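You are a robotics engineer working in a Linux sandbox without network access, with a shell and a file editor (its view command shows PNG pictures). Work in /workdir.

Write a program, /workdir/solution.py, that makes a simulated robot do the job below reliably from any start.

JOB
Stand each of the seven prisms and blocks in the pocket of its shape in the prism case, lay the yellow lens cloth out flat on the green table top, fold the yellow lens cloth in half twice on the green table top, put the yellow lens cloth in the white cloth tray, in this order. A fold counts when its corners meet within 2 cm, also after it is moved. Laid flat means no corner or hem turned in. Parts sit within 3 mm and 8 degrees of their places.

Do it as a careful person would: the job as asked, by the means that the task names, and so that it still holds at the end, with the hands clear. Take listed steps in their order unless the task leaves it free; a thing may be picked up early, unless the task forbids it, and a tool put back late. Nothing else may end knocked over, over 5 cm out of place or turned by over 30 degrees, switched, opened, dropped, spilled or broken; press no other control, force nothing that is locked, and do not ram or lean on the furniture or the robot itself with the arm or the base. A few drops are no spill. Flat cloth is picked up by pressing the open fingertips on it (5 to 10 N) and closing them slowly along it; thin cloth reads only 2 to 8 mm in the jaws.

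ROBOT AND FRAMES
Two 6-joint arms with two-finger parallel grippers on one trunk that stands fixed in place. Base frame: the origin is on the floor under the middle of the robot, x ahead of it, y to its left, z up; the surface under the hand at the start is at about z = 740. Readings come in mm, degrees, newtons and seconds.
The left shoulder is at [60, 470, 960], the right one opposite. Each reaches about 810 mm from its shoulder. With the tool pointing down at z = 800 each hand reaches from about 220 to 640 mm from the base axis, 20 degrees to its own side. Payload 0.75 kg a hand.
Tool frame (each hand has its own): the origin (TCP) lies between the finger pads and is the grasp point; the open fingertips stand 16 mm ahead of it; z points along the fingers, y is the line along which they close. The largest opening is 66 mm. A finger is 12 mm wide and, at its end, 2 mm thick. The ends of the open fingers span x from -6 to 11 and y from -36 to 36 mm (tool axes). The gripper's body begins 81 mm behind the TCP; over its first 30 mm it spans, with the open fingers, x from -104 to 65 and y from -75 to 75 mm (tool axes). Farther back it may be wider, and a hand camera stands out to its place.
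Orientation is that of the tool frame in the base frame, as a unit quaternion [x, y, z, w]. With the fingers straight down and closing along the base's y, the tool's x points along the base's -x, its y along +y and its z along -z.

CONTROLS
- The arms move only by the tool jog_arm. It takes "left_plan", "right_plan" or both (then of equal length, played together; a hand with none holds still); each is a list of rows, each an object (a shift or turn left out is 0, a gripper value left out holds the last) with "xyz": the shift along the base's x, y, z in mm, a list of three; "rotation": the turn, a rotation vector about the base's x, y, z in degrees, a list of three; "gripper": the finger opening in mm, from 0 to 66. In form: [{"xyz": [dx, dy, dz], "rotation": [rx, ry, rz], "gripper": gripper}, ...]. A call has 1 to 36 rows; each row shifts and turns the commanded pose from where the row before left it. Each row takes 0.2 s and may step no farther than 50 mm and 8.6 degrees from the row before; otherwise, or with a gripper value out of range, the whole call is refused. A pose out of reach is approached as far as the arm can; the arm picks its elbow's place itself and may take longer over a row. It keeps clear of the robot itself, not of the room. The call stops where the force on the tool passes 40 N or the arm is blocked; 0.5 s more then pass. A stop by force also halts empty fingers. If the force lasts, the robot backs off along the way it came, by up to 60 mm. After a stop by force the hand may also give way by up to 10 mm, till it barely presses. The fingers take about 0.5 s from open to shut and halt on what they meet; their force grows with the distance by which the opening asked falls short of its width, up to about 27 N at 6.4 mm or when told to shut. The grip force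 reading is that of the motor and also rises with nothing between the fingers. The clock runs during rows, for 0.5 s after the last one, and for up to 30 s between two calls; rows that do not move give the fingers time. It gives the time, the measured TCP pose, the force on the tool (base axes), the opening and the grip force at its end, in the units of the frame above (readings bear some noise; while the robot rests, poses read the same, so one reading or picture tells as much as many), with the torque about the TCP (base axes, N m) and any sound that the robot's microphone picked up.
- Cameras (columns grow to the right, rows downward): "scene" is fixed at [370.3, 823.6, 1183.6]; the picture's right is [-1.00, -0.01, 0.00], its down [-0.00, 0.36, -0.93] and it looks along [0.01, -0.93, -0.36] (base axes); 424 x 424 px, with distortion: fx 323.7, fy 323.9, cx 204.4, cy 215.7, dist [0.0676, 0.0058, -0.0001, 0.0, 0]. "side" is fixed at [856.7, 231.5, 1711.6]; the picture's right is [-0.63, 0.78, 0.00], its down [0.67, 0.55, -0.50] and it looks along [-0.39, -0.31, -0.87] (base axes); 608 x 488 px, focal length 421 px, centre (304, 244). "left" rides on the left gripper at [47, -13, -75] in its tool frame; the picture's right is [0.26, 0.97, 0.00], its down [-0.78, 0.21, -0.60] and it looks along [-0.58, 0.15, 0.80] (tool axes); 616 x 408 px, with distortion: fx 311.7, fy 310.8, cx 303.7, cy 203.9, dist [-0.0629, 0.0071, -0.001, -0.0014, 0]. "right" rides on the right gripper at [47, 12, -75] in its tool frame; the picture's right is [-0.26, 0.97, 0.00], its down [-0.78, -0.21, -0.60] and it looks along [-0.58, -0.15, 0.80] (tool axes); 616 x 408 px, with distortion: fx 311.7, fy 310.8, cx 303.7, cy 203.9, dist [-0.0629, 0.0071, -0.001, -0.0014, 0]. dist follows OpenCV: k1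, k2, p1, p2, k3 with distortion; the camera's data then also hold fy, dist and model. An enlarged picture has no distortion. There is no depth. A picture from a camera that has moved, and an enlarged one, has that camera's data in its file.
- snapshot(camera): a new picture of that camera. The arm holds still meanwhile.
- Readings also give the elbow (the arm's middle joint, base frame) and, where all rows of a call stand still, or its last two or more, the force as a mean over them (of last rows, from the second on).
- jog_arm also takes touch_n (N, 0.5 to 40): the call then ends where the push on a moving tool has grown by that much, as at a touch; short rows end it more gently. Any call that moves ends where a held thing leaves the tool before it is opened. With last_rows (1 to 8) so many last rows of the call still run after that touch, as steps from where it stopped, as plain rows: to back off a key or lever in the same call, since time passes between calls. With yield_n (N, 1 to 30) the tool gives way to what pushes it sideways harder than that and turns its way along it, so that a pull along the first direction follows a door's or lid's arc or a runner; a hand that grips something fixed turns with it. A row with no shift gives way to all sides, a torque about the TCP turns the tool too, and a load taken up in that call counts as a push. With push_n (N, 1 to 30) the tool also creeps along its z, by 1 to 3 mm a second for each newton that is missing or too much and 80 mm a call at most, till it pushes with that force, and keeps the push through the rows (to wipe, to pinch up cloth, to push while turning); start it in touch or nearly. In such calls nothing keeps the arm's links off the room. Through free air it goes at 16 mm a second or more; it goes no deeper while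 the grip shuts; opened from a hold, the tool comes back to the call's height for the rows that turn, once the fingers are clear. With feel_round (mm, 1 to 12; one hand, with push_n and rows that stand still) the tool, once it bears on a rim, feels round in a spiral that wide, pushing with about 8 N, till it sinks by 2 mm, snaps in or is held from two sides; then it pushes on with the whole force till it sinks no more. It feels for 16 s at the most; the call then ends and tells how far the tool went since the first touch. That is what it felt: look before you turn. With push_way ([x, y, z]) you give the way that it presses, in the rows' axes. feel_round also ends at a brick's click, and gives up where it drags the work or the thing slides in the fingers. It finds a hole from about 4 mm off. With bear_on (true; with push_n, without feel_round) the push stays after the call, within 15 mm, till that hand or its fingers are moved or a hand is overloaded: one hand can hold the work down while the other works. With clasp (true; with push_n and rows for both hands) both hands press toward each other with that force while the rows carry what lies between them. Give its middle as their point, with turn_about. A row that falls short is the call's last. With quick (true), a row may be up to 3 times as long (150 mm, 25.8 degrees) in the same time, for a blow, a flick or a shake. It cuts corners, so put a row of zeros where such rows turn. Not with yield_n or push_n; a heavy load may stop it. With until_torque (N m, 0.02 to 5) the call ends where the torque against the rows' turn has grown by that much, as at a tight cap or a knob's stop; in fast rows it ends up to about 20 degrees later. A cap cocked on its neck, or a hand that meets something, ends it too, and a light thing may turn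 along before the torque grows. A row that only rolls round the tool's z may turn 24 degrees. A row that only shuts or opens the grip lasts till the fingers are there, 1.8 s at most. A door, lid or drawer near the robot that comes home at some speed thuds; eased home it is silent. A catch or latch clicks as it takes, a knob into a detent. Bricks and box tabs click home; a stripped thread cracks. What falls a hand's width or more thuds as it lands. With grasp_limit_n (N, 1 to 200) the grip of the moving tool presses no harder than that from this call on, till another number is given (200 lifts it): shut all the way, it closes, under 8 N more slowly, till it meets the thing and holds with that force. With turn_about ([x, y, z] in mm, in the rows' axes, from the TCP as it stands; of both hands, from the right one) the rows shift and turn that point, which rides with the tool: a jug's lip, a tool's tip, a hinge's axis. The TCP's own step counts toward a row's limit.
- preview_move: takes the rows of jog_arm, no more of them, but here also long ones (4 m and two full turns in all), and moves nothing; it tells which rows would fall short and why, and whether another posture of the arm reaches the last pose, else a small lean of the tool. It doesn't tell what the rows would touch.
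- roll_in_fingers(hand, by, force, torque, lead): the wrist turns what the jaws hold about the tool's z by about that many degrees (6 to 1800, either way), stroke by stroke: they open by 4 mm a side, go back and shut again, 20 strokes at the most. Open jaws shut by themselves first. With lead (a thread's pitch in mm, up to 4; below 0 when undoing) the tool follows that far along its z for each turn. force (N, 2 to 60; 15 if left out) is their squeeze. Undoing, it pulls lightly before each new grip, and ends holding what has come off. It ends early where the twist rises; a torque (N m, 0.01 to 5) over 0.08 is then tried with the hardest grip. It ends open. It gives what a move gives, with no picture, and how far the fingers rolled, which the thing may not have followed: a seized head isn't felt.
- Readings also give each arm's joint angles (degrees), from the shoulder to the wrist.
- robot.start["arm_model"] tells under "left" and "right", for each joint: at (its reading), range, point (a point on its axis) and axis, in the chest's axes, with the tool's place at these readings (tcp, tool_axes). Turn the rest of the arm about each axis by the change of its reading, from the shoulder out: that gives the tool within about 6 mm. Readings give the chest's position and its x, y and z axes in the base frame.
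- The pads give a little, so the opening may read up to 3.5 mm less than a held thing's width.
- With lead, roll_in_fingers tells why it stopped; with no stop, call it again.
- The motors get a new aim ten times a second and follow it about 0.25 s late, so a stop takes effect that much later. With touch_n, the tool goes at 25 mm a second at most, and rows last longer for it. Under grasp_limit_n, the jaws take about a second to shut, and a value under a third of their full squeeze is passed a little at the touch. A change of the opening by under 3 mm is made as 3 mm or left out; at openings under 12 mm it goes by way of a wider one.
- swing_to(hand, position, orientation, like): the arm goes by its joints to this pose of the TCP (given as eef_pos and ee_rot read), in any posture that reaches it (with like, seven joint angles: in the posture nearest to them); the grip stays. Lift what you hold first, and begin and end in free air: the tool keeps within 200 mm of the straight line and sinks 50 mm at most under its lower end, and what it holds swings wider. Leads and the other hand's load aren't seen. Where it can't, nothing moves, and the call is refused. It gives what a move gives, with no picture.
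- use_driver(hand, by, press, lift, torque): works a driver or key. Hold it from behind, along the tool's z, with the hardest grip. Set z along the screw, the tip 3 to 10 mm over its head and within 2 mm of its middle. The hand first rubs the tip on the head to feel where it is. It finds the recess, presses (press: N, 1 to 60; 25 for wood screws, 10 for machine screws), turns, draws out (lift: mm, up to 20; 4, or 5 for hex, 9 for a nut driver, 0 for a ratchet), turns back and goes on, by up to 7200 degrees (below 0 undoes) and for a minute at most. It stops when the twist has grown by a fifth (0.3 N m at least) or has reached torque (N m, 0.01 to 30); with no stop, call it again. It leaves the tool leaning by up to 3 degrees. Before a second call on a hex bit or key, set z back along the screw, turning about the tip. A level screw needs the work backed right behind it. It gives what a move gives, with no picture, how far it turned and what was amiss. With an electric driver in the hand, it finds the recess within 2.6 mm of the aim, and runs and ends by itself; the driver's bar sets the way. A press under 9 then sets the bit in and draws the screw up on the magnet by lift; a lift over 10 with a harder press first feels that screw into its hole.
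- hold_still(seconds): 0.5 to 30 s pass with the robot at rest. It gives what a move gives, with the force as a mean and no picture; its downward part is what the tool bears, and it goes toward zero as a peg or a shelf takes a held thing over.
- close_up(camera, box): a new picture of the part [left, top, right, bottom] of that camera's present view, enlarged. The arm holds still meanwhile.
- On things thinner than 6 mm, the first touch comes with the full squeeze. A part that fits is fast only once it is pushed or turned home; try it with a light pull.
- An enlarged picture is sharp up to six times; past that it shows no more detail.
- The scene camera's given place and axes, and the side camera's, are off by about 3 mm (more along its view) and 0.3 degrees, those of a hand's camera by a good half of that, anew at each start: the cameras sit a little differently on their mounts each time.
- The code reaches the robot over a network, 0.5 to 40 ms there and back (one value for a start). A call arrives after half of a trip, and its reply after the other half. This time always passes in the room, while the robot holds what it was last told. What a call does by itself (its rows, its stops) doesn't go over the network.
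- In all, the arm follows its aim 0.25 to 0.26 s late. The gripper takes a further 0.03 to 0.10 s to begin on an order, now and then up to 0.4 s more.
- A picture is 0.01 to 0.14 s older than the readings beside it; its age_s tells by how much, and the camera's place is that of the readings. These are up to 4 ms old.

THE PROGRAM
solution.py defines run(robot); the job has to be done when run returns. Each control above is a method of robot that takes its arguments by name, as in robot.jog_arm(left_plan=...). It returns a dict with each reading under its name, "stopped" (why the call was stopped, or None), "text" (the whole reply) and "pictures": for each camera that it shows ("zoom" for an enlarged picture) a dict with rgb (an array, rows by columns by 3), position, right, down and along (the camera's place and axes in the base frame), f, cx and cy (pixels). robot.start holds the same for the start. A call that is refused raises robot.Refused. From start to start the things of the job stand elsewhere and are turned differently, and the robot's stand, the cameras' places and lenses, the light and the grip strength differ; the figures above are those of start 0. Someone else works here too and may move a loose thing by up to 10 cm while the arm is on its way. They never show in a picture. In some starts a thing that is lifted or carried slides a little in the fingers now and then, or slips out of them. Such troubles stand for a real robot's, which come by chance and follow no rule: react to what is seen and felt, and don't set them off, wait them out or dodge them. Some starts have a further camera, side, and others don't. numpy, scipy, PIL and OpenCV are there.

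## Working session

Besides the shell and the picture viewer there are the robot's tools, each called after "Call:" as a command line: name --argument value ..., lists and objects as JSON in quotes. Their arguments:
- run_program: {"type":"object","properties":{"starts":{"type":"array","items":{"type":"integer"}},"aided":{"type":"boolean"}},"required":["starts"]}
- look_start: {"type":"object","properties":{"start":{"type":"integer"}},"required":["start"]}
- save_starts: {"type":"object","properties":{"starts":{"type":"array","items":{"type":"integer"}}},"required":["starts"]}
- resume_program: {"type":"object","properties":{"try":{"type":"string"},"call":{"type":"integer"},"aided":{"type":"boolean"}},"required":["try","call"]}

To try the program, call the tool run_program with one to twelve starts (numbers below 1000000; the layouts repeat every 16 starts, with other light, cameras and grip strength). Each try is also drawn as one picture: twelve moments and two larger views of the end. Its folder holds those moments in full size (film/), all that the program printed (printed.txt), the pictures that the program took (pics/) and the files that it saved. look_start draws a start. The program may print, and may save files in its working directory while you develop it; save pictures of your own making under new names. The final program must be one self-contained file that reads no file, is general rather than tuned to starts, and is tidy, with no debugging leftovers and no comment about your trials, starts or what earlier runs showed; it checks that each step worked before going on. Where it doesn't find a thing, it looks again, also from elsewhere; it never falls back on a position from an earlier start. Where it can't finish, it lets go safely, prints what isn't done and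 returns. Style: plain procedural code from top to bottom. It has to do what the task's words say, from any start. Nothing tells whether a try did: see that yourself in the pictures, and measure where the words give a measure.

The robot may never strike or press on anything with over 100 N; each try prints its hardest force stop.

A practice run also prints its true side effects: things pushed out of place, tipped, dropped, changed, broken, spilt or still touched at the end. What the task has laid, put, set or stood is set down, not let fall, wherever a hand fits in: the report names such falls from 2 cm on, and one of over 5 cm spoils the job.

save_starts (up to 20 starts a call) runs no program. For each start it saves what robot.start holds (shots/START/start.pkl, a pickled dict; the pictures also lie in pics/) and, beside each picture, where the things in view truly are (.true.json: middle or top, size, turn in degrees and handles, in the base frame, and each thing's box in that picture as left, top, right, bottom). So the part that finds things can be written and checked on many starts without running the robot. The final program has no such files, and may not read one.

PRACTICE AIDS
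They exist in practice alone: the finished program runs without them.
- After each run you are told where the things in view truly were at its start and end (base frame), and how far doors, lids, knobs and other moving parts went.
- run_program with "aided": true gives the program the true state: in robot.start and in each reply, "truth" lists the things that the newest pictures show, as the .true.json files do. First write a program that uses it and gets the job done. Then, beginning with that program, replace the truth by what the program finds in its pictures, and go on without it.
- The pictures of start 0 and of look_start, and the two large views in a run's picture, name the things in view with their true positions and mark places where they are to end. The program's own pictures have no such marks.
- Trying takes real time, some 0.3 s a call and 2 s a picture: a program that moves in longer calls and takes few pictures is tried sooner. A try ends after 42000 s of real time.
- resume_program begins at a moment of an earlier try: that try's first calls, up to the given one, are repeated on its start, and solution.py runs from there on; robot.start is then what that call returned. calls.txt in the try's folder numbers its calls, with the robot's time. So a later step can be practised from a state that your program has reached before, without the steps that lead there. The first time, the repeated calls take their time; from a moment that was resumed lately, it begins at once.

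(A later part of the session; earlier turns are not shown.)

Call:
run_program --starts '[0,5,8,13,14,15]' --aided true

```text
start 0: the program ran to its end; ended at 217 s after 142 calls; force stops 0; side effects: none; picture: runs/007_start0/film.png
truly, at the start (base frame, mm): prism case middle [592.0, 111.0, 749.0], turned -123.0 degrees; triangular prism middle [319.0, 67.0, 759.0], turned 80.0 degrees; half round block middle [306.0, 275.0, 761.0], turned -98.0 degrees; right angle prism middle [370.0, 285.0, 761.0], turned -80.0 degrees; oblong block middle [303.0, 195.0, 761.0], turned -10.0 degrees; round rod lens middle [398.0, 50.0, 753.0], turned 7.0 degrees; splitter cube middle [365.0, 228.0, 761.0], turned -70.0 degrees; trapezoid prism middle [421.0, 179.0, 755.0], turned -93.0 degrees; yellow lens cloth middle [595.0, -417.0, 765.0], its own corners [[605.0, -319.0, 741.0], [604.0, -424.0, 740.0], [601.0, -554.0, 741.0], [546.0, -415.0, 761.0]], 20% lying open; green table top top [635.0, 150.0, 740.0], turned -90.0 degrees; white cloth tray inside top [376.0, -453.0, 743.0], turned -86.0 degrees; black pad middle [335.0, 200.0, 743.0], turned -90.0 degrees; white cloth tray middle [376.0, -453.0, 752.0], turned -86.0 degrees
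truly, at the end (base frame, mm): prism case middle [592.0, 111.0, 749.0], turned -123.0 degrees; triangular prism middle [319.0, 67.0, 759.0], turned 80.0 degrees; half round block middle [306.0, 275.0, 761.0], turned -98.0 degrees; right angle prism middle [370.0, 285.0, 761.0], turned -80.0 degrees; oblong block middle [303.0, 195.0, 761.0], turned -10.0 degrees; round rod lens middle [398.0, 50.0, 753.0], turned 7.0 degrees; splitter cube middle [365.0, 228.0, 761.0], turned -70.0 degrees; trapezoid prism middle [421.0, 179.0, 755.0], turned -93.0 degrees; yellow lens cloth middle [595.0, -417.0, 765.0], its own corners [[605.0, -319.0, 741.0], [604.0, -424.0, 740.0], [601.0, -554.0, 741.0], [546.0, -415.0, 761.0]], 20% lying open; green table top top [635.0, 150.0, 740.0], turned -90.0 degrees; white cloth tray inside top [376.0, -453.0, 743.0], turned -86.0 degrees; white cloth tray middle [376.0, -453.0, 752.0], turned -86.0 degrees; blue t-shirt middle [587.0, 723.0, 784.0], its own corners (two of the hem, then the upper outer ends) [[493.0, 714.0, 743.0], [597.0, 741.0, 742.0], [506.0, 594.0, 752.0], [518.0, 782.0, 741.0]], the middle of its top edge [697.0, 690.0, 745.0], 12% lying open

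start 5: the program ran to its end; ended at 203 s after 136 calls; force stops 0; side effects: none; picture: runs/007_start5/film.png
truly, at the start (base frame, mm): prism case middle [575.0, 342.0, 749.0], turned 96.0 degrees; triangular prism middle [302.0, 299.0, 761.0], turned -60.0 degrees; half round block middle [307.0, 475.0, 761.0], turned -98.0 degrees; right angle prism middle [348.0, 543.0, 758.0], turned 105.0 degrees; oblong block middle [300.0, 366.0, 761.0], turned -161.0 degrees; round rod lens middle [375.0, 251.0, 753.0], turned -180.0 degrees; splitter cube middle [413.0, 430.0, 758.0], turned -81.0 degrees; trapezoid prism middle [366.0, 344.0, 761.0], turned -5.0 degrees; yellow lens cloth middle [595.0, -212.0, 760.0], its own corners [[570.0, -127.0, 741.0], [598.0, -208.0, 740.0], [661.0, -331.0, 741.0], [571.0, -242.0, 765.0]], 19% lying open; green table top top [635.0, 350.0, 740.0], turned -90.0 degrees; white cloth tray inside top [394.0, -195.0, 743.0], turned -98.0 degrees; white cloth tray middle [394.0, -195.0, 752.0], turned -98.0 degrees; black pad middle [335.0, 400.0, 743.0], turned -90.0 degrees
truly, at the end (base frame, mm): prism case middle [575.0, 342.0, 749.0], turned 96.0 degrees; triangular prism middle [302.0, 299.0, 761.0], turned -60.0 degrees; half round block middle [307.0, 475.0, 761.0], turned -98.0 degrees; right angle prism middle [348.0, 543.0, 758.0], turned 105.0 degrees; oblong block middle [300.0, 366.0, 761.0], turned -161.0 degrees; round rod lens middle [375.0, 251.0, 753.0], turned -180.0 degrees; splitter cube middle [413.0, 430.0, 758.0], turned -81.0 degrees; trapezoid prism middle [366.0, 344.0, 761.0], turned -5.0 degrees; yellow lens cloth middle [595.0, -212.0, 760.0], its own corners [[570.0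, -127.0, 741.0], [598.0, -208.0, 740.0], [661.0, -331.0, 741.0], [571.0, -242.0, 765.0]], 19% lying open; green table top top [635.0, 350.0, 740.0], turned -90.0 degrees; white cloth tray inside top [394.0, -195.0, 743.0], turned -98.0 degrees; black pad middle [335.0, 400.0, 743.0], turned -90.0 degrees; white cloth tray middle [394.0, -195.0, 752.0], turned -98.0 degrees

start 8: the program ran to its end; ended at 205 s after 135 calls; force stops 0; side effects: none; picture: runs/007_start8/film.png
truly, at the start (base frame, mm): prism case middle [551.0, 356.0, 749.0], turned 96.0 degrees; triangular prism middle [317.0, 320.0, 761.0], turned -65.0 degrees; half round block middle [310.0, 477.0, 761.0], turned -98.0 degrees; right angle prism middle [404.0, 532.0, 760.0], turned 130.0 degrees; oblong block middle [307.0, 397.0, 761.0], turned -10.0 degrees; round rod lens middle [372.0, 311.0, 761.0], turned -90.0 degrees; splitter cube middle [373.0, 450.0, 761.0], turned 51.0 degrees; trapezoid prism middle [385.0, 394.0, 761.0], turned -141.0 degrees; yellow lens cloth middle [596.0, -279.0, 757.0], its own corners [[603.0, -200.0, 741.0], [620.0, -272.0, 741.0], [589.0, -413.0, 742.0], [564.0, -297.0, 766.0]], 19% lying open; green table top top [635.0, 350.0, 740.0], turned -90.0 degrees; white cloth tray inside top [393.0, -221.0, 743.0], turned -102.0 degrees; black pad middle [339.0, 403.0, 743.0], turned -90.0 degrees; white cloth tray middle [393.0, -221.0, 752.0], turned -102.0 degrees
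truly, at the end (base frame, mm): prism case middle [551.0, 356.0, 749.0], turned 96.0 degrees; triangular prism middle [317.0, 320.0, 761.0], turned -65.0 degrees; half round block middle [310.0, 477.0, 761.0], turned -98.0 degrees; right angle prism middle [404.0, 532.0, 760.0], turned 130.0 degrees; oblong block middle [307.0, 397.0, 761.0], turned -10.0 degrees; round rod lens middle [372.0, 311.0, 761.0], turned -90.0 degrees; splitter cube middle [373.0, 450.0, 761.0], turned 51.0 degrees; trapezoid prism middle [385.0, 394.0, 761.0], turned -141.0 degrees; yellow lens cloth middle [596.0, -279.0, 757.0], its own corners [[603.0, -200.0, 741.0], [620.0, -272.0, 741.0], [589.0, -413.0, 742.0], [564.0, -297.0, 766.0]], 19% lying open; green table top top [635.0, 350.0, 740.0], turned -90.0 degrees; white cloth tray inside top [393.0, -221.0, 743.0], turned -102.0 degrees; black pad middle [339.0, 403.0, 743.0], turned -90.0 degrees; white cloth tray middle [393.0, -221.0, 752.0], turned -102.0 degrees

start 13: the program ran to its end; ended at 206 s after 132 calls; force stops 0; side effects: none; picture: runs/007_start13/film.png
truly, at the start (base frame, mm): prism case middle [589.0, 407.0, 749.0], turned 28.0 degrees; triangular prism middle [302.0, 316.0, 761.0], turned -66.0 degrees; half round block middle [298.0, 473.0, 761.0], turned -99.0 degrees; right angle prism middle [359.0, 509.0, 761.0], turned -39.0 degrees; oblong block middle [294.0, 393.0, 761.0], turned -11.0 degrees; round rod lens middle [385.0, 257.0, 758.0], turned -56.0 degrees; splitter cube middle [365.0, 435.0, 761.0], turned -95.0 degrees; trapezoid prism middle [375.0, 337.0, 761.0], turned -167.0 degrees; yellow lens cloth middle [611.0, -298.0, 755.0], its own corners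 [[575.0, -217.0, 741.0], [640.0, -278.0, 741.0], [683.0, -424.0, 741.0], [572.0, -355.0, 741.0]], 22% lying open; green table top top [635.0, 350.0, 740.0], turned -90.0 degrees; white cloth tray inside top [368.0, -220.0, 743.0], turned -85.0 degrees; white cloth tray middle [368.0, -220.0, 752.0], turned -85.0 degrees; black pad middle [326.0, 398.0, 743.0], turned -91.0 degrees
truly, at the end (base frame, mm): prism case middle [589.0, 407.0, 749.0], turned 28.0 degrees; triangular prism middle [302.0, 316.0, 761.0], turned -66.0 degrees; half round block middle [298.0, 473.0, 761.0], turned -99.0 degrees; right angle prism middle [359.0, 509.0, 761.0], turned -39.0 degrees; oblong block middle [294.0, 393.0, 761.0], turned -11.0 degrees; round rod lens middle [385.0, 257.0, 758.0], turned -56.0 degrees; splitter cube middle [365.0, 435.0, 761.0], turned -95.0 degrees; trapezoid prism middle [375.0, 337.0, 761.0], turned -167.0 degrees; yellow lens cloth middle [611.0, -298.0, 755.0], its own corners [[575.0, -217.0, 741.0], [640.0, -278.0, 741.0], [683.0, -424.0, 741.0], [572.0, -355.0, 741.0]], 22% lying open; green table top top [635.0, 350.0, 740.0], turned -90.0 degrees; white cloth tray inside top [368.0, -220.0, 743.0], turned -85.0 degrees; white cloth tray middle [368.0, -220.0, 752.0], turned -85.0 degrees; black pad middle [326.0, 398.0, 743.0], turned -91.0 degrees

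start 14: the program ran to its end; ended at 205 s after 133 calls; force stops 0; side effects: none; picture: runs/007_start14/film.png
truly, at the start (base frame, mm): prism case middle [533.0, 256.0, 749.0], turned -65.0 degrees; triangular prism middle [250.0, 103.0, 749.0], turned 161.0 degrees; half round block middle [281.0, 357.0, 761.0], turned -74.0 degrees; right angle prism middle [346.0, 351.0, 761.0], turned -27.0 degrees; oblong block middle [253.0, 245.0, 761.0], turned -10.0 degrees; round rod lens middle [319.0, 104.0, 755.0], turned -153.0 degrees; splitter cube middle [361.0, 260.0, 758.0], turned -177.0 degrees; trapezoid prism middle [332.0, 203.0, 761.0], turned 172.0 degrees; yellow lens cloth middle [538.0, -396.0, 760.0], its own corners [[531.0, -311.0, 741.0], [566.0, -400.0, 744.0], [564.0, -526.0, 741.0], [509.0, -399.0, 760.0]], 19% lying open; green table top top [585.0, 200.0, 740.0], turned -90.0 degrees; white cloth tray inside top [339.0, -387.0, 743.0], turned -101.0 degrees; black pad middle [285.0, 250.0, 743.0], turned -90.0 degrees; white cloth tray middle [339.0, -387.0, 752.0], turned -101.0 degrees
truly, at the end (base frame, mm): prism case middle [533.0, 256.0, 749.0], turned -65.0 degrees; triangular prism middle [250.0, 103.0, 749.0], turned 161.0 degrees; half round block middle [281.0, 357.0, 761.0], turned -74.0 degrees; right angle prism middle [346.0, 351.0, 761.0], turned -27.0 degrees; oblong block middle [253.0, 245.0, 761.0], turned -10.0 degrees; round rod lens middle [319.0, 104.0, 755.0], turned -153.0 degrees; splitter cube middle [361.0, 260.0, 758.0], turned -177.0 degrees; trapezoid prism middle [332.0, 203.0, 761.0], turned 172.0 degrees; yellow lens cloth middle [538.0, -396.0, 760.0], its own corners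 [[531.0, -311.0, 741.0], [566.0, -400.0, 744.0], [564.0, -526.0, 741.0], [509.0, -399.0, 760.0]], 19% lying open; green table top top [585.0, 200.0, 740.0], turned -90.0 degrees; white cloth tray inside top [339.0, -387.0, 743.0], turned -101.0 degrees; white cloth tray middle [339.0, -387.0, 752.0], turned -101.0 degrees; blue t-shirt middle [537.0, 772.0, 784.0], its own corners (two of the hem, then the upper outer ends) [[443.0, 764.0, 743.0], [548.0, 791.0, 742.0], [457.0, 643.0, 752.0], [468.0, 832.0, 741.0]], the middle of its top edge [648.0, 740.0, 745.0], 12% lying open

start 15: the program ran to its end; ended at 212 s after 136 calls; force stops 0; side effects: none; picture: runs/007_start15/film.png
truly, at the start (base frame, mm): prism case middle [567.0, 135.0, 749.0], turned 54.0 degrees; triangular prism middle [310.0, 92.0, 761.0], turned -5.0 degrees; half round block middle [298.0, 269.0, 761.0], turned -97.0 degrees; right angle prism middle [362.0, 280.0, 761.0], turned -79.0 degrees; oblong block middle [292.0, 347.0, 751.0], turned -97.0 degrees; round rod lens middle [388.0, 43.0, 753.0], turned 1.0 degrees; splitter cube middle [412.0, 233.0, 752.0], turned 103.0 degrees; trapezoid prism middle [358.0, 161.0, 761.0], turned -101.0 degrees; yellow lens cloth middle [588.0, -404.0, 755.0], its own corners [[531.0, -339.0, 741.0], [600.0, -397.0, 741.0], [668.0, -513.0, 741.0], [558.0, -409.0, 772.0]], 20% lying open; green table top top [635.0, 150.0, 740.0], turned -90.0 degrees; white cloth tray inside top [393.0, -432.0, 743.0], turned -97.0 degrees; black pad middle [328.0, 195.0, 743.0], turned -89.0 degrees; white cloth tray middle [393.0, -432.0, 752.0], turned -97.0 degrees
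truly, at the end (base frame, mm): prism case middle [567.0, 135.0, 749.0], turned 54.0 degrees; triangular prism middle [310.0, 92.0, 761.0], turned -5.0 degrees; half round block middle [298.0, 269.0, 761.0], turned -97.0 degrees; right angle prism middle [362.0, 280.0, 761.0], turned -79.0 degrees; oblong block middle [292.0, 347.0, 751.0], turned -97.0 degrees; round rod lens middle [388.0, 43.0, 753.0], turned 1.0 degrees; splitter cube middle [412.0, 233.0, 752.0], turned 103.0 degrees; trapezoid prism middle [358.0, 161.0, 761.0], turned -101.0 degrees; yellow lens cloth middle [588.0, -404.0, 755.0], its own corners [[531.0, -339.0, 741.0], [600.0, -397.0, 741.0], [668.0, -513.0, 741.0], [558.0, -409.0, 772.0]], 20% lying open; green table top top [635.0, 150.0, 740.0], turned -90.0 degrees; white cloth tray inside top [393.0, -432.0, 743.0], turned -97.0 degrees; white cloth tray middle [393.0, -432.0, 752.0], turned -97.0 degrees; blue t-shirt middle [587.0, 722.0, 784.0], its own corners (two of the hem, then the upper outer ends) [[493.0, 714.0, 743.0], [598.0, 741.0, 742.0], [507.0, 593.0, 752.0], [518.0, 782.0, 741.0]], the middle of its top edge [698.0, 690.0, 745.0], 12% lying open
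```

```bash
cd /workdir; cut -c1-210 runs/007_start5/out.txt; for s in 0 8 13 14 15; do echo == $s; grep -c "no view\|None\|False" runs/007_start$s/out.txt; grep "fine\|STOP\|SHORT" runs/007_start$s/out.txt | cut -c1-200; done
```

```text
[1 0s] scene case (array([574., 353., 758.]), 96.00000000000001)
[2 0s] track (array([573.05, 347.54, 754.28]), 95.25555079680403, 406)
[5 5s] left 0 True [ 9. 28. 71.  9. 91. -1.] err [ 0.14  0.29 -0.48 -0.27  0.61  0.09] (0.30801174128132924, 0.536511972541982) (350, array([15.01,  5.11]))
[7 8s] left 1 True [  3.  48.  47.   6. 100. -60.] err [ 0.09  0.09 -0.17 -0.19  0.44  0.2 ] (1.0398967332577396, 0.4570359143961284) (383, array([6.82, 0.46]))
[9 10s] left 2 True [ 26.  34.  57. -27.  98. -66.] err [-0.13  0.65  0.19 -0.11 -0.3   0.02] (6.519189138127192, 0.5665595631990936) (397, array([2.  , 0.47]))
[11 14s] left 3 True [ -4.  16. 113.  35.  47. -54.] err [ 0.21 -0.71  0.04 -0.94  0.05  1.23] (3.6791455898831456, 0.6105521383120817) (308, array([1.32, 0.17]))
[13 17s] left 4 True [24. 33. 71. -2. 73. 63.] err [ 0.12 -0.38 -0.29 -0.52  0.38  0.27] (4.889653278363295, 0.5789622781172742) (347, array([0.37, 0.45]))
[15 20s] left 5 True [ 2. 19. 84. 32. 70. 57.] err [ 0.34  0.17 -0.44 -0.92  0.18  0.93] (0.8036813345071651, 0.8595720576722833) (401, array([0.51, 0.39]))
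[17 22s] left 6 True [  2.  -7. 111.  23.  68.   3.] err [-0.46  0.28 -0.7  -0.04  0.6   0.03] (3.711323662919258, 0.2645243618787546) (394, array([0.83, 0.19]))
[19 24s] left 7 True [12. 37. 69.  6. 82. -5.] err [-0.07 -0.66  0.96  0.2  -0.31 -0.32] (2.9738128961852617, 0.27780744511018746) (302, array([0.24, 0.15]))
[21 28s] left 8 True [ 46.  32.  86. -44.  86.   1.] err [-0.23  0.58 -0.71  0.08  0.32 -0.63] (2.366715439796776, 0.5553086409467239) (401, array([0.69, 0.13]))
[23 32s] left 9 True [-20.  31.  94.  49.  83. -24.] err [-0.16 -0.34  0.57 -0.22  0.04  0.09] (2.9570084045824956, 0.3791905502341342) (388, array([1.18, 0.09]))
[25 35s] left 10 True [  4.   8. 116.  51.  37.  35.] err [ 0.09  0.18  0.19  0.32 -0.26 -0.07] (2.0827112900405838, 0.29820777309482616) (398, array([0.61, 0.22]))
[27 42s] left 11 True [ 28.  12. 108. -46.  49. -63.] err [ 0.01 -0.1  -0.36  0.55  0.33 -0.25] (2.02703615516015, 0.4008447613600857) (402, array([0.48, 0.23]))
[27 42s] [-0.03 -0.11  0.37  2.37  1.62  3.83  0.   -0.   -0.02  0.11 -0.09  0.    0.    0.    0.57 -0.29 -0.11  0.    3.59  1.38 -1.51 -0.14  0.   -0.04] [566.02 333.49 758.  ] 94.93 [1.  1.1 1.1 1.8 2.  1.2 1
[112 155s] fine [1.3 3.5 2.  2.3 2.7 3.4 2.5 1.9 0.7 2.7 2.2 3.  2.  2.1 2.1 0.8 0.9 2.6 1.3 2.5 0.3 1.9 1.  2.1]
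[115 161s] right 0 True [50.  7. 64. 18. 88.  2.] err [ 0.14 -0.27  0.56 -0.32 -0.36  0.44] (1.3337397808644793, 0.4703188808002701) (395, array([49.92,  3.52]))
[115 161s] right 1 no view
[117 164s] right 2 True [41.  4. 67. 44. 73. 51.] err [ 0.24  0.06 -0.31 -0.25 -0.12  0.4 ] (1.7345588818656672, 0.16545664472116145) (399, array([3.96, 0.17]))
[119 167s] right 3 True [67. 36. 44.  7. 62. 48.] err [-0.15 -0.33  0.58  0.21 -0.53  0.34] (1.1926188212966413, 0.6586373491648078) (395, array([3.57, 0.24]))
[121 171s] right 4 True [ 35.  27.  43.   7.  77. -93.] err [ 0.31 -0.31  0.12 -0.06 -0.13  0.09] (3.9218303549375175, 0.3732522650942658) (391, array([4.15, 0.15]))
[123 174s] right 5 True [ 72.  18.  38. -34.  96. -70.] err [-0.05 -0.87  1.    0.14 -0.41  0.17] (3.311431718255545, 0.3130923350995977) (397, array([1.79, 0.14]))
[125 176s] right 6 True [ 63.  28.  19. -12. 113. -34.] err [-0.04  2.29 -5.55 -0.53  3.46 -0.47] (5.415331051269247, 0.5700969462402282) (391, array([18.28,  1.32]))
[128 180s] right 7 True [52. 20. 56. 17. 79.  1.] err [-0.16  0.06 -0.06  0.58 -0.22 -0.21] (1.2697404245129775, 0.575852906063495) (389, array([0.8 , 0.21]))
[130 183s] right 8 True [16. 38. 53. 66. 95.  0.] err [-0.16 -0.32 -0.04 -0.12  0.18 -0.18] (3.248273973875507, 0.46706330604588675) (374, array([6.26, 0.34]))
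[130 183s] right 9 no view
[132 190s] right 10 True [  64.   29.   42.  -33.   60. -113.] err [-0.13 -0.49  1.56 -0.63 -1.29  1.27] (3.017270939991918, 0.7243729429560418) (396, array([0.8 , 0.12]))
[134 198s] right 11 True [52. 37. 26. 32. 71. 76.] err [ -0.3    5.37 -12.24  -0.09   6.3    3.22] (9.49228681788057, 0.48997619846628293) (402, array([6.82, 0.3 ]))
[134 198s] [ 0.18  0.02 -1.6  -0.88  3.44  1.18  0.   -0.01  0.23  0.04  0.47  0.   -0.04 -0.89 -0.58  0.17  0.72  0.02 -2.69 -1.53 -0.13  0.01 -0.12  0.01] [567.18 338.71 758.  ] 95.36 [ 1.   1.1  1.2  2.   1.
[136 202s] cpu 5.85
== 0
0
[115 166s] fine [1.4 4.2 2.6 1.2 0.8 1.8 1.5 1.3 1.3 1.  1.8 2.4 2.  2.8 2.1 2.  1.8 2.3 2.7 0.9 1.4 1.6 2.1 1.3]
== 8
2
[112 159s] fine [2.4 2.5 2.2 1.1 4.1 2.2 2.8 2.9 1.2 3.  1.7 4.  3.5 4.6 2.2 1.3 0.5 3.1 1.6 3.6 1.1 3.1 1.5 2. ]
== 13
3
[109 158s] fine [2.2 1.3 1.9 1.1 1.3 1.7 1.2 2.  0.7 2.4 2.7 3.1 1.7 2.9 1.5 2.4 1.4 2.6 2.2 1.5 0.8 2.4 2.3 1.9]
== 14
0
[105 151s] fine [2.3 1.6 3.6 2.8 0.8 0.9 1.3 2.1 1.6 2.6 2.2 3.5 1.5 0.9 1.8 1.1 0.9 1.3 3.3 1.2 0.9 2.2 1.6 2.5]
== 15
0
[110 163s] fine [2.1 3.5 2.3 1.3 1.1 2.1 1.7 1.4 1.6 2.1 1.7 0.6 2.  1.9 1.4 2.3 1.1 1.7 0.8 2.3 0.6 3.3 1.3 2.1]
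```

```bash
cd /workdir && ls && wc -l src/*.py dev/*.py && cat src/10_arm.py
```

```text
__pycache__
dev
pics
runs
shots
solution.py
src
start0
v
  197 src/10_arm.py
  166 src/20_move.py
  137 src/30_see.py
  169 src/40_case.py
   14 src/90_start.py
   69 dev/casefit.py
   20 dev/e1.py
   22 dev/e2.py
   13 dev/e3.py
   46 dev/e4.py
   36 dev/fric.py
    8 dev/fric2.py
   26 dev/fric3.py
   17 dev/fric4.py
   39 dev/hooks.py
   42 dev/kin.py
   47 dev/lib0.py
   56 dev/lib1.py
   17 dev/off.py
   14 dev/rect.py
   11 dev/sheet.py
    9 dev/t1.py
 1175 total
"""Stand seven prisms in their case, then spread a lens cloth, fold it twice and put it in its tray.

All lengths are in mm and all angles in degrees. A pose is a pair (position, rotation matrix).
"""
import itertools

import cv2
import numpy as np
from scipy import ndimage
from scipy.optimize import least_squares, linear_sum_assignment
from scipy.spatial.transform import Rotation

HANDS = ("left", "right")
TABLE_Z = 740.0
UP = np.array([0.0, 0.0, 1.0])

# What the program knows at the moment: the robot, its last readings, and a record for each arm.
world = {}


# ---------------------------------------------------------------- geometry

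def unit(v):
    v = np.asarray(v, float)
    return v / (np.linalg.norm(v, axis=-1, keepdims=True) + 1e-12)


def turn(axis, angle):
    """Rotation matrix about the base axis 0, 1 or 2."""
    c, s = np.cos(np.radians(angle)), np.sin(np.radians(angle))
    i, j = (axis + 1) % 3, (axis + 2) % 3
    R = np.eye(3)
    R[i, i] = R[j, j] = c
    R[j, i], R[i, j] = s, -s
    return R


def to_matrix(rotvec):
    return cv2.Rodrigues(np.radians(np.asarray(rotvec, float)))[0]


def to_rotvec(R):
    return Rotation.from_matrix(R).as_rotvec(degrees=True)


def heading(v):
    return float(np.degrees(np.arctan2(v[1], v[0])))


def bearing(angle):
    return np.array([np.cos(np.radians(angle)), np.sin(np.radians(angle)), 0.0])


def wrap(angle, period=360.0):
    return (angle + period / 2) % period - period / 2


def lifted(xy, z):
    return np.array([xy[0], xy[1], z], float)


def pointing(yaw, lean=0.0):
    """Fingers down, leaning by `lean` toward the heading `yaw`, and closing across that heading."""
    return turn(2, yaw) @ turn(1, 180.0 - lean)


def compose(a, b):
    return a[0] + a[1] @ b[0], a[1] @ b[1]


def inverse(a):
    return -a[1].T @ a[0], a[1].T


def apply(pose, points):
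    return np.asarray(points, float) @ pose[1].T + pose[0]


def blend(a, b, t):
    return a[0] + t * (b[0] - a[0]), to_matrix(t * to_rotvec(b[1] @ a[1].T)) @ a[1]


def gap(a, b):
    """Distance and angle between two poses."""
    return float(np.linalg.norm(a[0] - b[0])), float(np.linalg.norm(to_rotvec(a[1] @ b[1].T)))


# ---------------------------------------------------------------- the arms' kinematics

UPPER_ARM, ELBOW_SET, FOREARM, HAND_LENGTH = 305.9, 11.22, 299.9, 199.8
JOINTS = [0, 1, 3, 4, 5, 6]
JOINT_LOW = np.array([-175.0, -104.0, 2.0, -175.0, -105.0, -175.0])
JOINT_HIGH = np.array([175.0, 70.0, 178.0, 175.0, 126.0, 175.0])
SENSE = {"left": np.array([-1, 1, 1, -1, 1, -1.0]), "right": np.ones(6)}
TOOL_AXES = turn(1, 90.0)


def chain(hand, q):
    """Tool pose, elbow and wrist of the ideal arm at the joint angles q."""
    q = q * SENSE[hand]
    waist = turn(2, q[0])
    elbow = world[hand]["shoulder"] + waist @ turn(1, q[1] + ELBOW_SET)[:, 2] * UPPER_ARM
    forearm = waist @ turn(1, q[1] + q[2] - 90.0)
    wrist = elbow + forearm[:, 0] * FOREARM
    R = forearm @ turn(0, q[3]) @ turn(1, q[4]) @ turn(0, q[5]) @ TOOL_AXES
    return (wrist + R[:, 2] * HAND_LENGTH, R), elbow, wrist


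def ideal_joints(hand, pose, near):
    """Joint angles of the ideal arm for a pose, with the wrist's posture nearest to `near`; None beyond reach."""
    d = pose[0] - pose[1][:, 2] * HAND_LENGTH - world[hand]["shoulder"]
    span, rise = np.linalg.norm(d), np.degrees(np.arctan2(d[2], np.hypot(d[0], d[1])))
    if not 60.0 < span < UPPER_ARM + FOREARM - 0.5:
        return None
    at_shoulder = np.degrees(np.arccos((UPPER_ARM ** 2 + span ** 2 - FOREARM ** 2) / (2 * UPPER_ARM * span)))
    at_wrist = np.degrees(np.arccos((FOREARM ** 2 + span ** 2 - UPPER_ARM ** 2) / (2 * FOREARM * span)))
    waist, shoulder, pitch = heading(d), 90.0 - rise - at_shoulder - ELBOW_SET, at_wrist - rise
    W = (turn(2, waist) @ turn(1, pitch)).T @ pose[1] @ TOOL_AXES.T
    bend = np.degrees(np.arccos(np.clip(W[0, 0], -1, 1)))
    roll, spin = heading([-W[2, 0], W[1, 0]]), heading([W[0, 2], W[0, 1]])
    options = [np.array([waist, shoulder, pitch + 90.0 - shoulder, *w]) * SENSE[hand]
               for w in ((roll, bend, spin), (wrap(roll + 180.0), -bend, wrap(spin + 180.0)))]
    return min(options, key=lambda q: np.abs(q - near)[3:5].sum())


def gravity_load(hand, q):
    """Rough torque of the arm's weight on each joint, in N m."""
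    (_, R), elbow, wrist = chain(hand, q)
    shoulder, waist = world[hand]["shoulder"], q[0] * SENSE[hand][0]
    out, along = bearing(waist), unit(wrist - elbow)
    hand_centre = wrist + 90.0 * R[:, 2] - 15.0 * R[:, 0]
    moment = np.cross(hand_centre - wrist, -UP) * 0.009
    pitch_axis = to_matrix(along * q[3] * SENSE[hand][3]) @ bearing(waist + 90.0)
    at_elbow = ((hand_centre - elbow) * 0.009 + (wrist - elbow) * 0.0035) @ out
    at_shoulder = at_elbow + (elbow - shoulder) @ out * 0.020
    return np.array([0.0, at_shoulder, at_elbow, moment @ along, moment @ pitch_axis, moment @ R[:, 2]]) * SENSE[hand]


# The calibration of an arm: joint zeros, joint flex, shift and tilt of its foot, shift and tilt of its camera.
ZEROS, FLEX, FOOT_SHIFT, FOOT_TILT, LENS_SHIFT, LENS_TILT = (
    slice(0, 6), slice(6, 12), slice(12, 15), slice(15, 18), slice(18, 21), slice(21, 24))
CALIBRATION_SPREAD = np.array([1.0, 0.8, 0.8, 3.0, 2.0, 3.0] + [0.01, 0.06, 0.1, 0.5, 0.5, 0.01]
                              + [1.0] * 3 + [0.3] * 3 + [2.0] * 3 + [0.2] * 3)


def foot_pose(hand, calibration):
    R, shoulder = to_matrix(calibration[FOOT_TILT]), world[hand]["shoulder"]
    return shoulder - R @ shoulder + calibration[FOOT_SHIFT], R


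def tool_at(hand, q, calibration=None, load=None):
    """Where the tool truly is when the joints read q."""
    c = world[hand]["calibration"] if calibration is None else calibration
    load = gravity_load(hand, q) if load is None else load
    return compose(foot_pose(hand, c), chain(hand, q + c[ZEROS] + c[FLEX] * load)[0])


def camera_mount(hand, calibration=None):
    c = world[hand]["calibration"] if calibration is None else calibration
    position, R = world[hand]["mount"]
    return position + c[LENS_SHIFT], to_matrix(c[LENS_TILT]) @ R


def joints_for(hand, pose, near=None, margin=2.0):
    """Joint readings that truly bring the tool to a pose; None if it is out of reach."""
    c = world[hand]["calibration"]
    near = world[hand]["q"] if near is None else near
    q = ideal_joints(hand, compose(inverse(foot_pose(hand, c)), pose), near + c[ZEROS])
    if q is None:
        return None
    q = q - c[ZEROS] - c[FLEX] * gravity_load(hand, q - c[ZEROS])
    room = np.array([1.0, 1.0, 4.0, 3.0, 2.0, 3.0]) * margin
    return q if np.all((q > JOINT_LOW + room) & (q < JOINT_HIGH - room)) else None


def tool(hand):
    return tool_at(hand, world[hand]["q"])


def opening(hand):
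    return world["readings"][hand + "_opening"]


def read_joints(hand, readings):
    """Joint angles, sharpened with the finer readings of the elbow and the tool."""
    q = np.array(readings[hand + "_joint angles"], float)[JOINTS]
    R = Rotation.from_quat(readings[hand + "_ee_rot"]).as_matrix()

    def misfit(x):
        (position, axes), elbow, _ = chain(hand, x)
        twist = axes @ R.T
        return np.r_[(x - q) / 0.04, (position - readings[hand + "_eef_pos"]) / 0.15,
                     (elbow - readings[hand + "_elbow"]) / 0.2, (twist - twist.T)[[2, 0, 1], [1, 2, 0]] / 0.0016]

    r = misfit(q)
    slope = np.array([(misfit(q + 0.01 * e) - r) / 0.01 for e in np.eye(6)]).T
    return q - np.linalg.lstsq(slope, r, rcond=None)[0]
```

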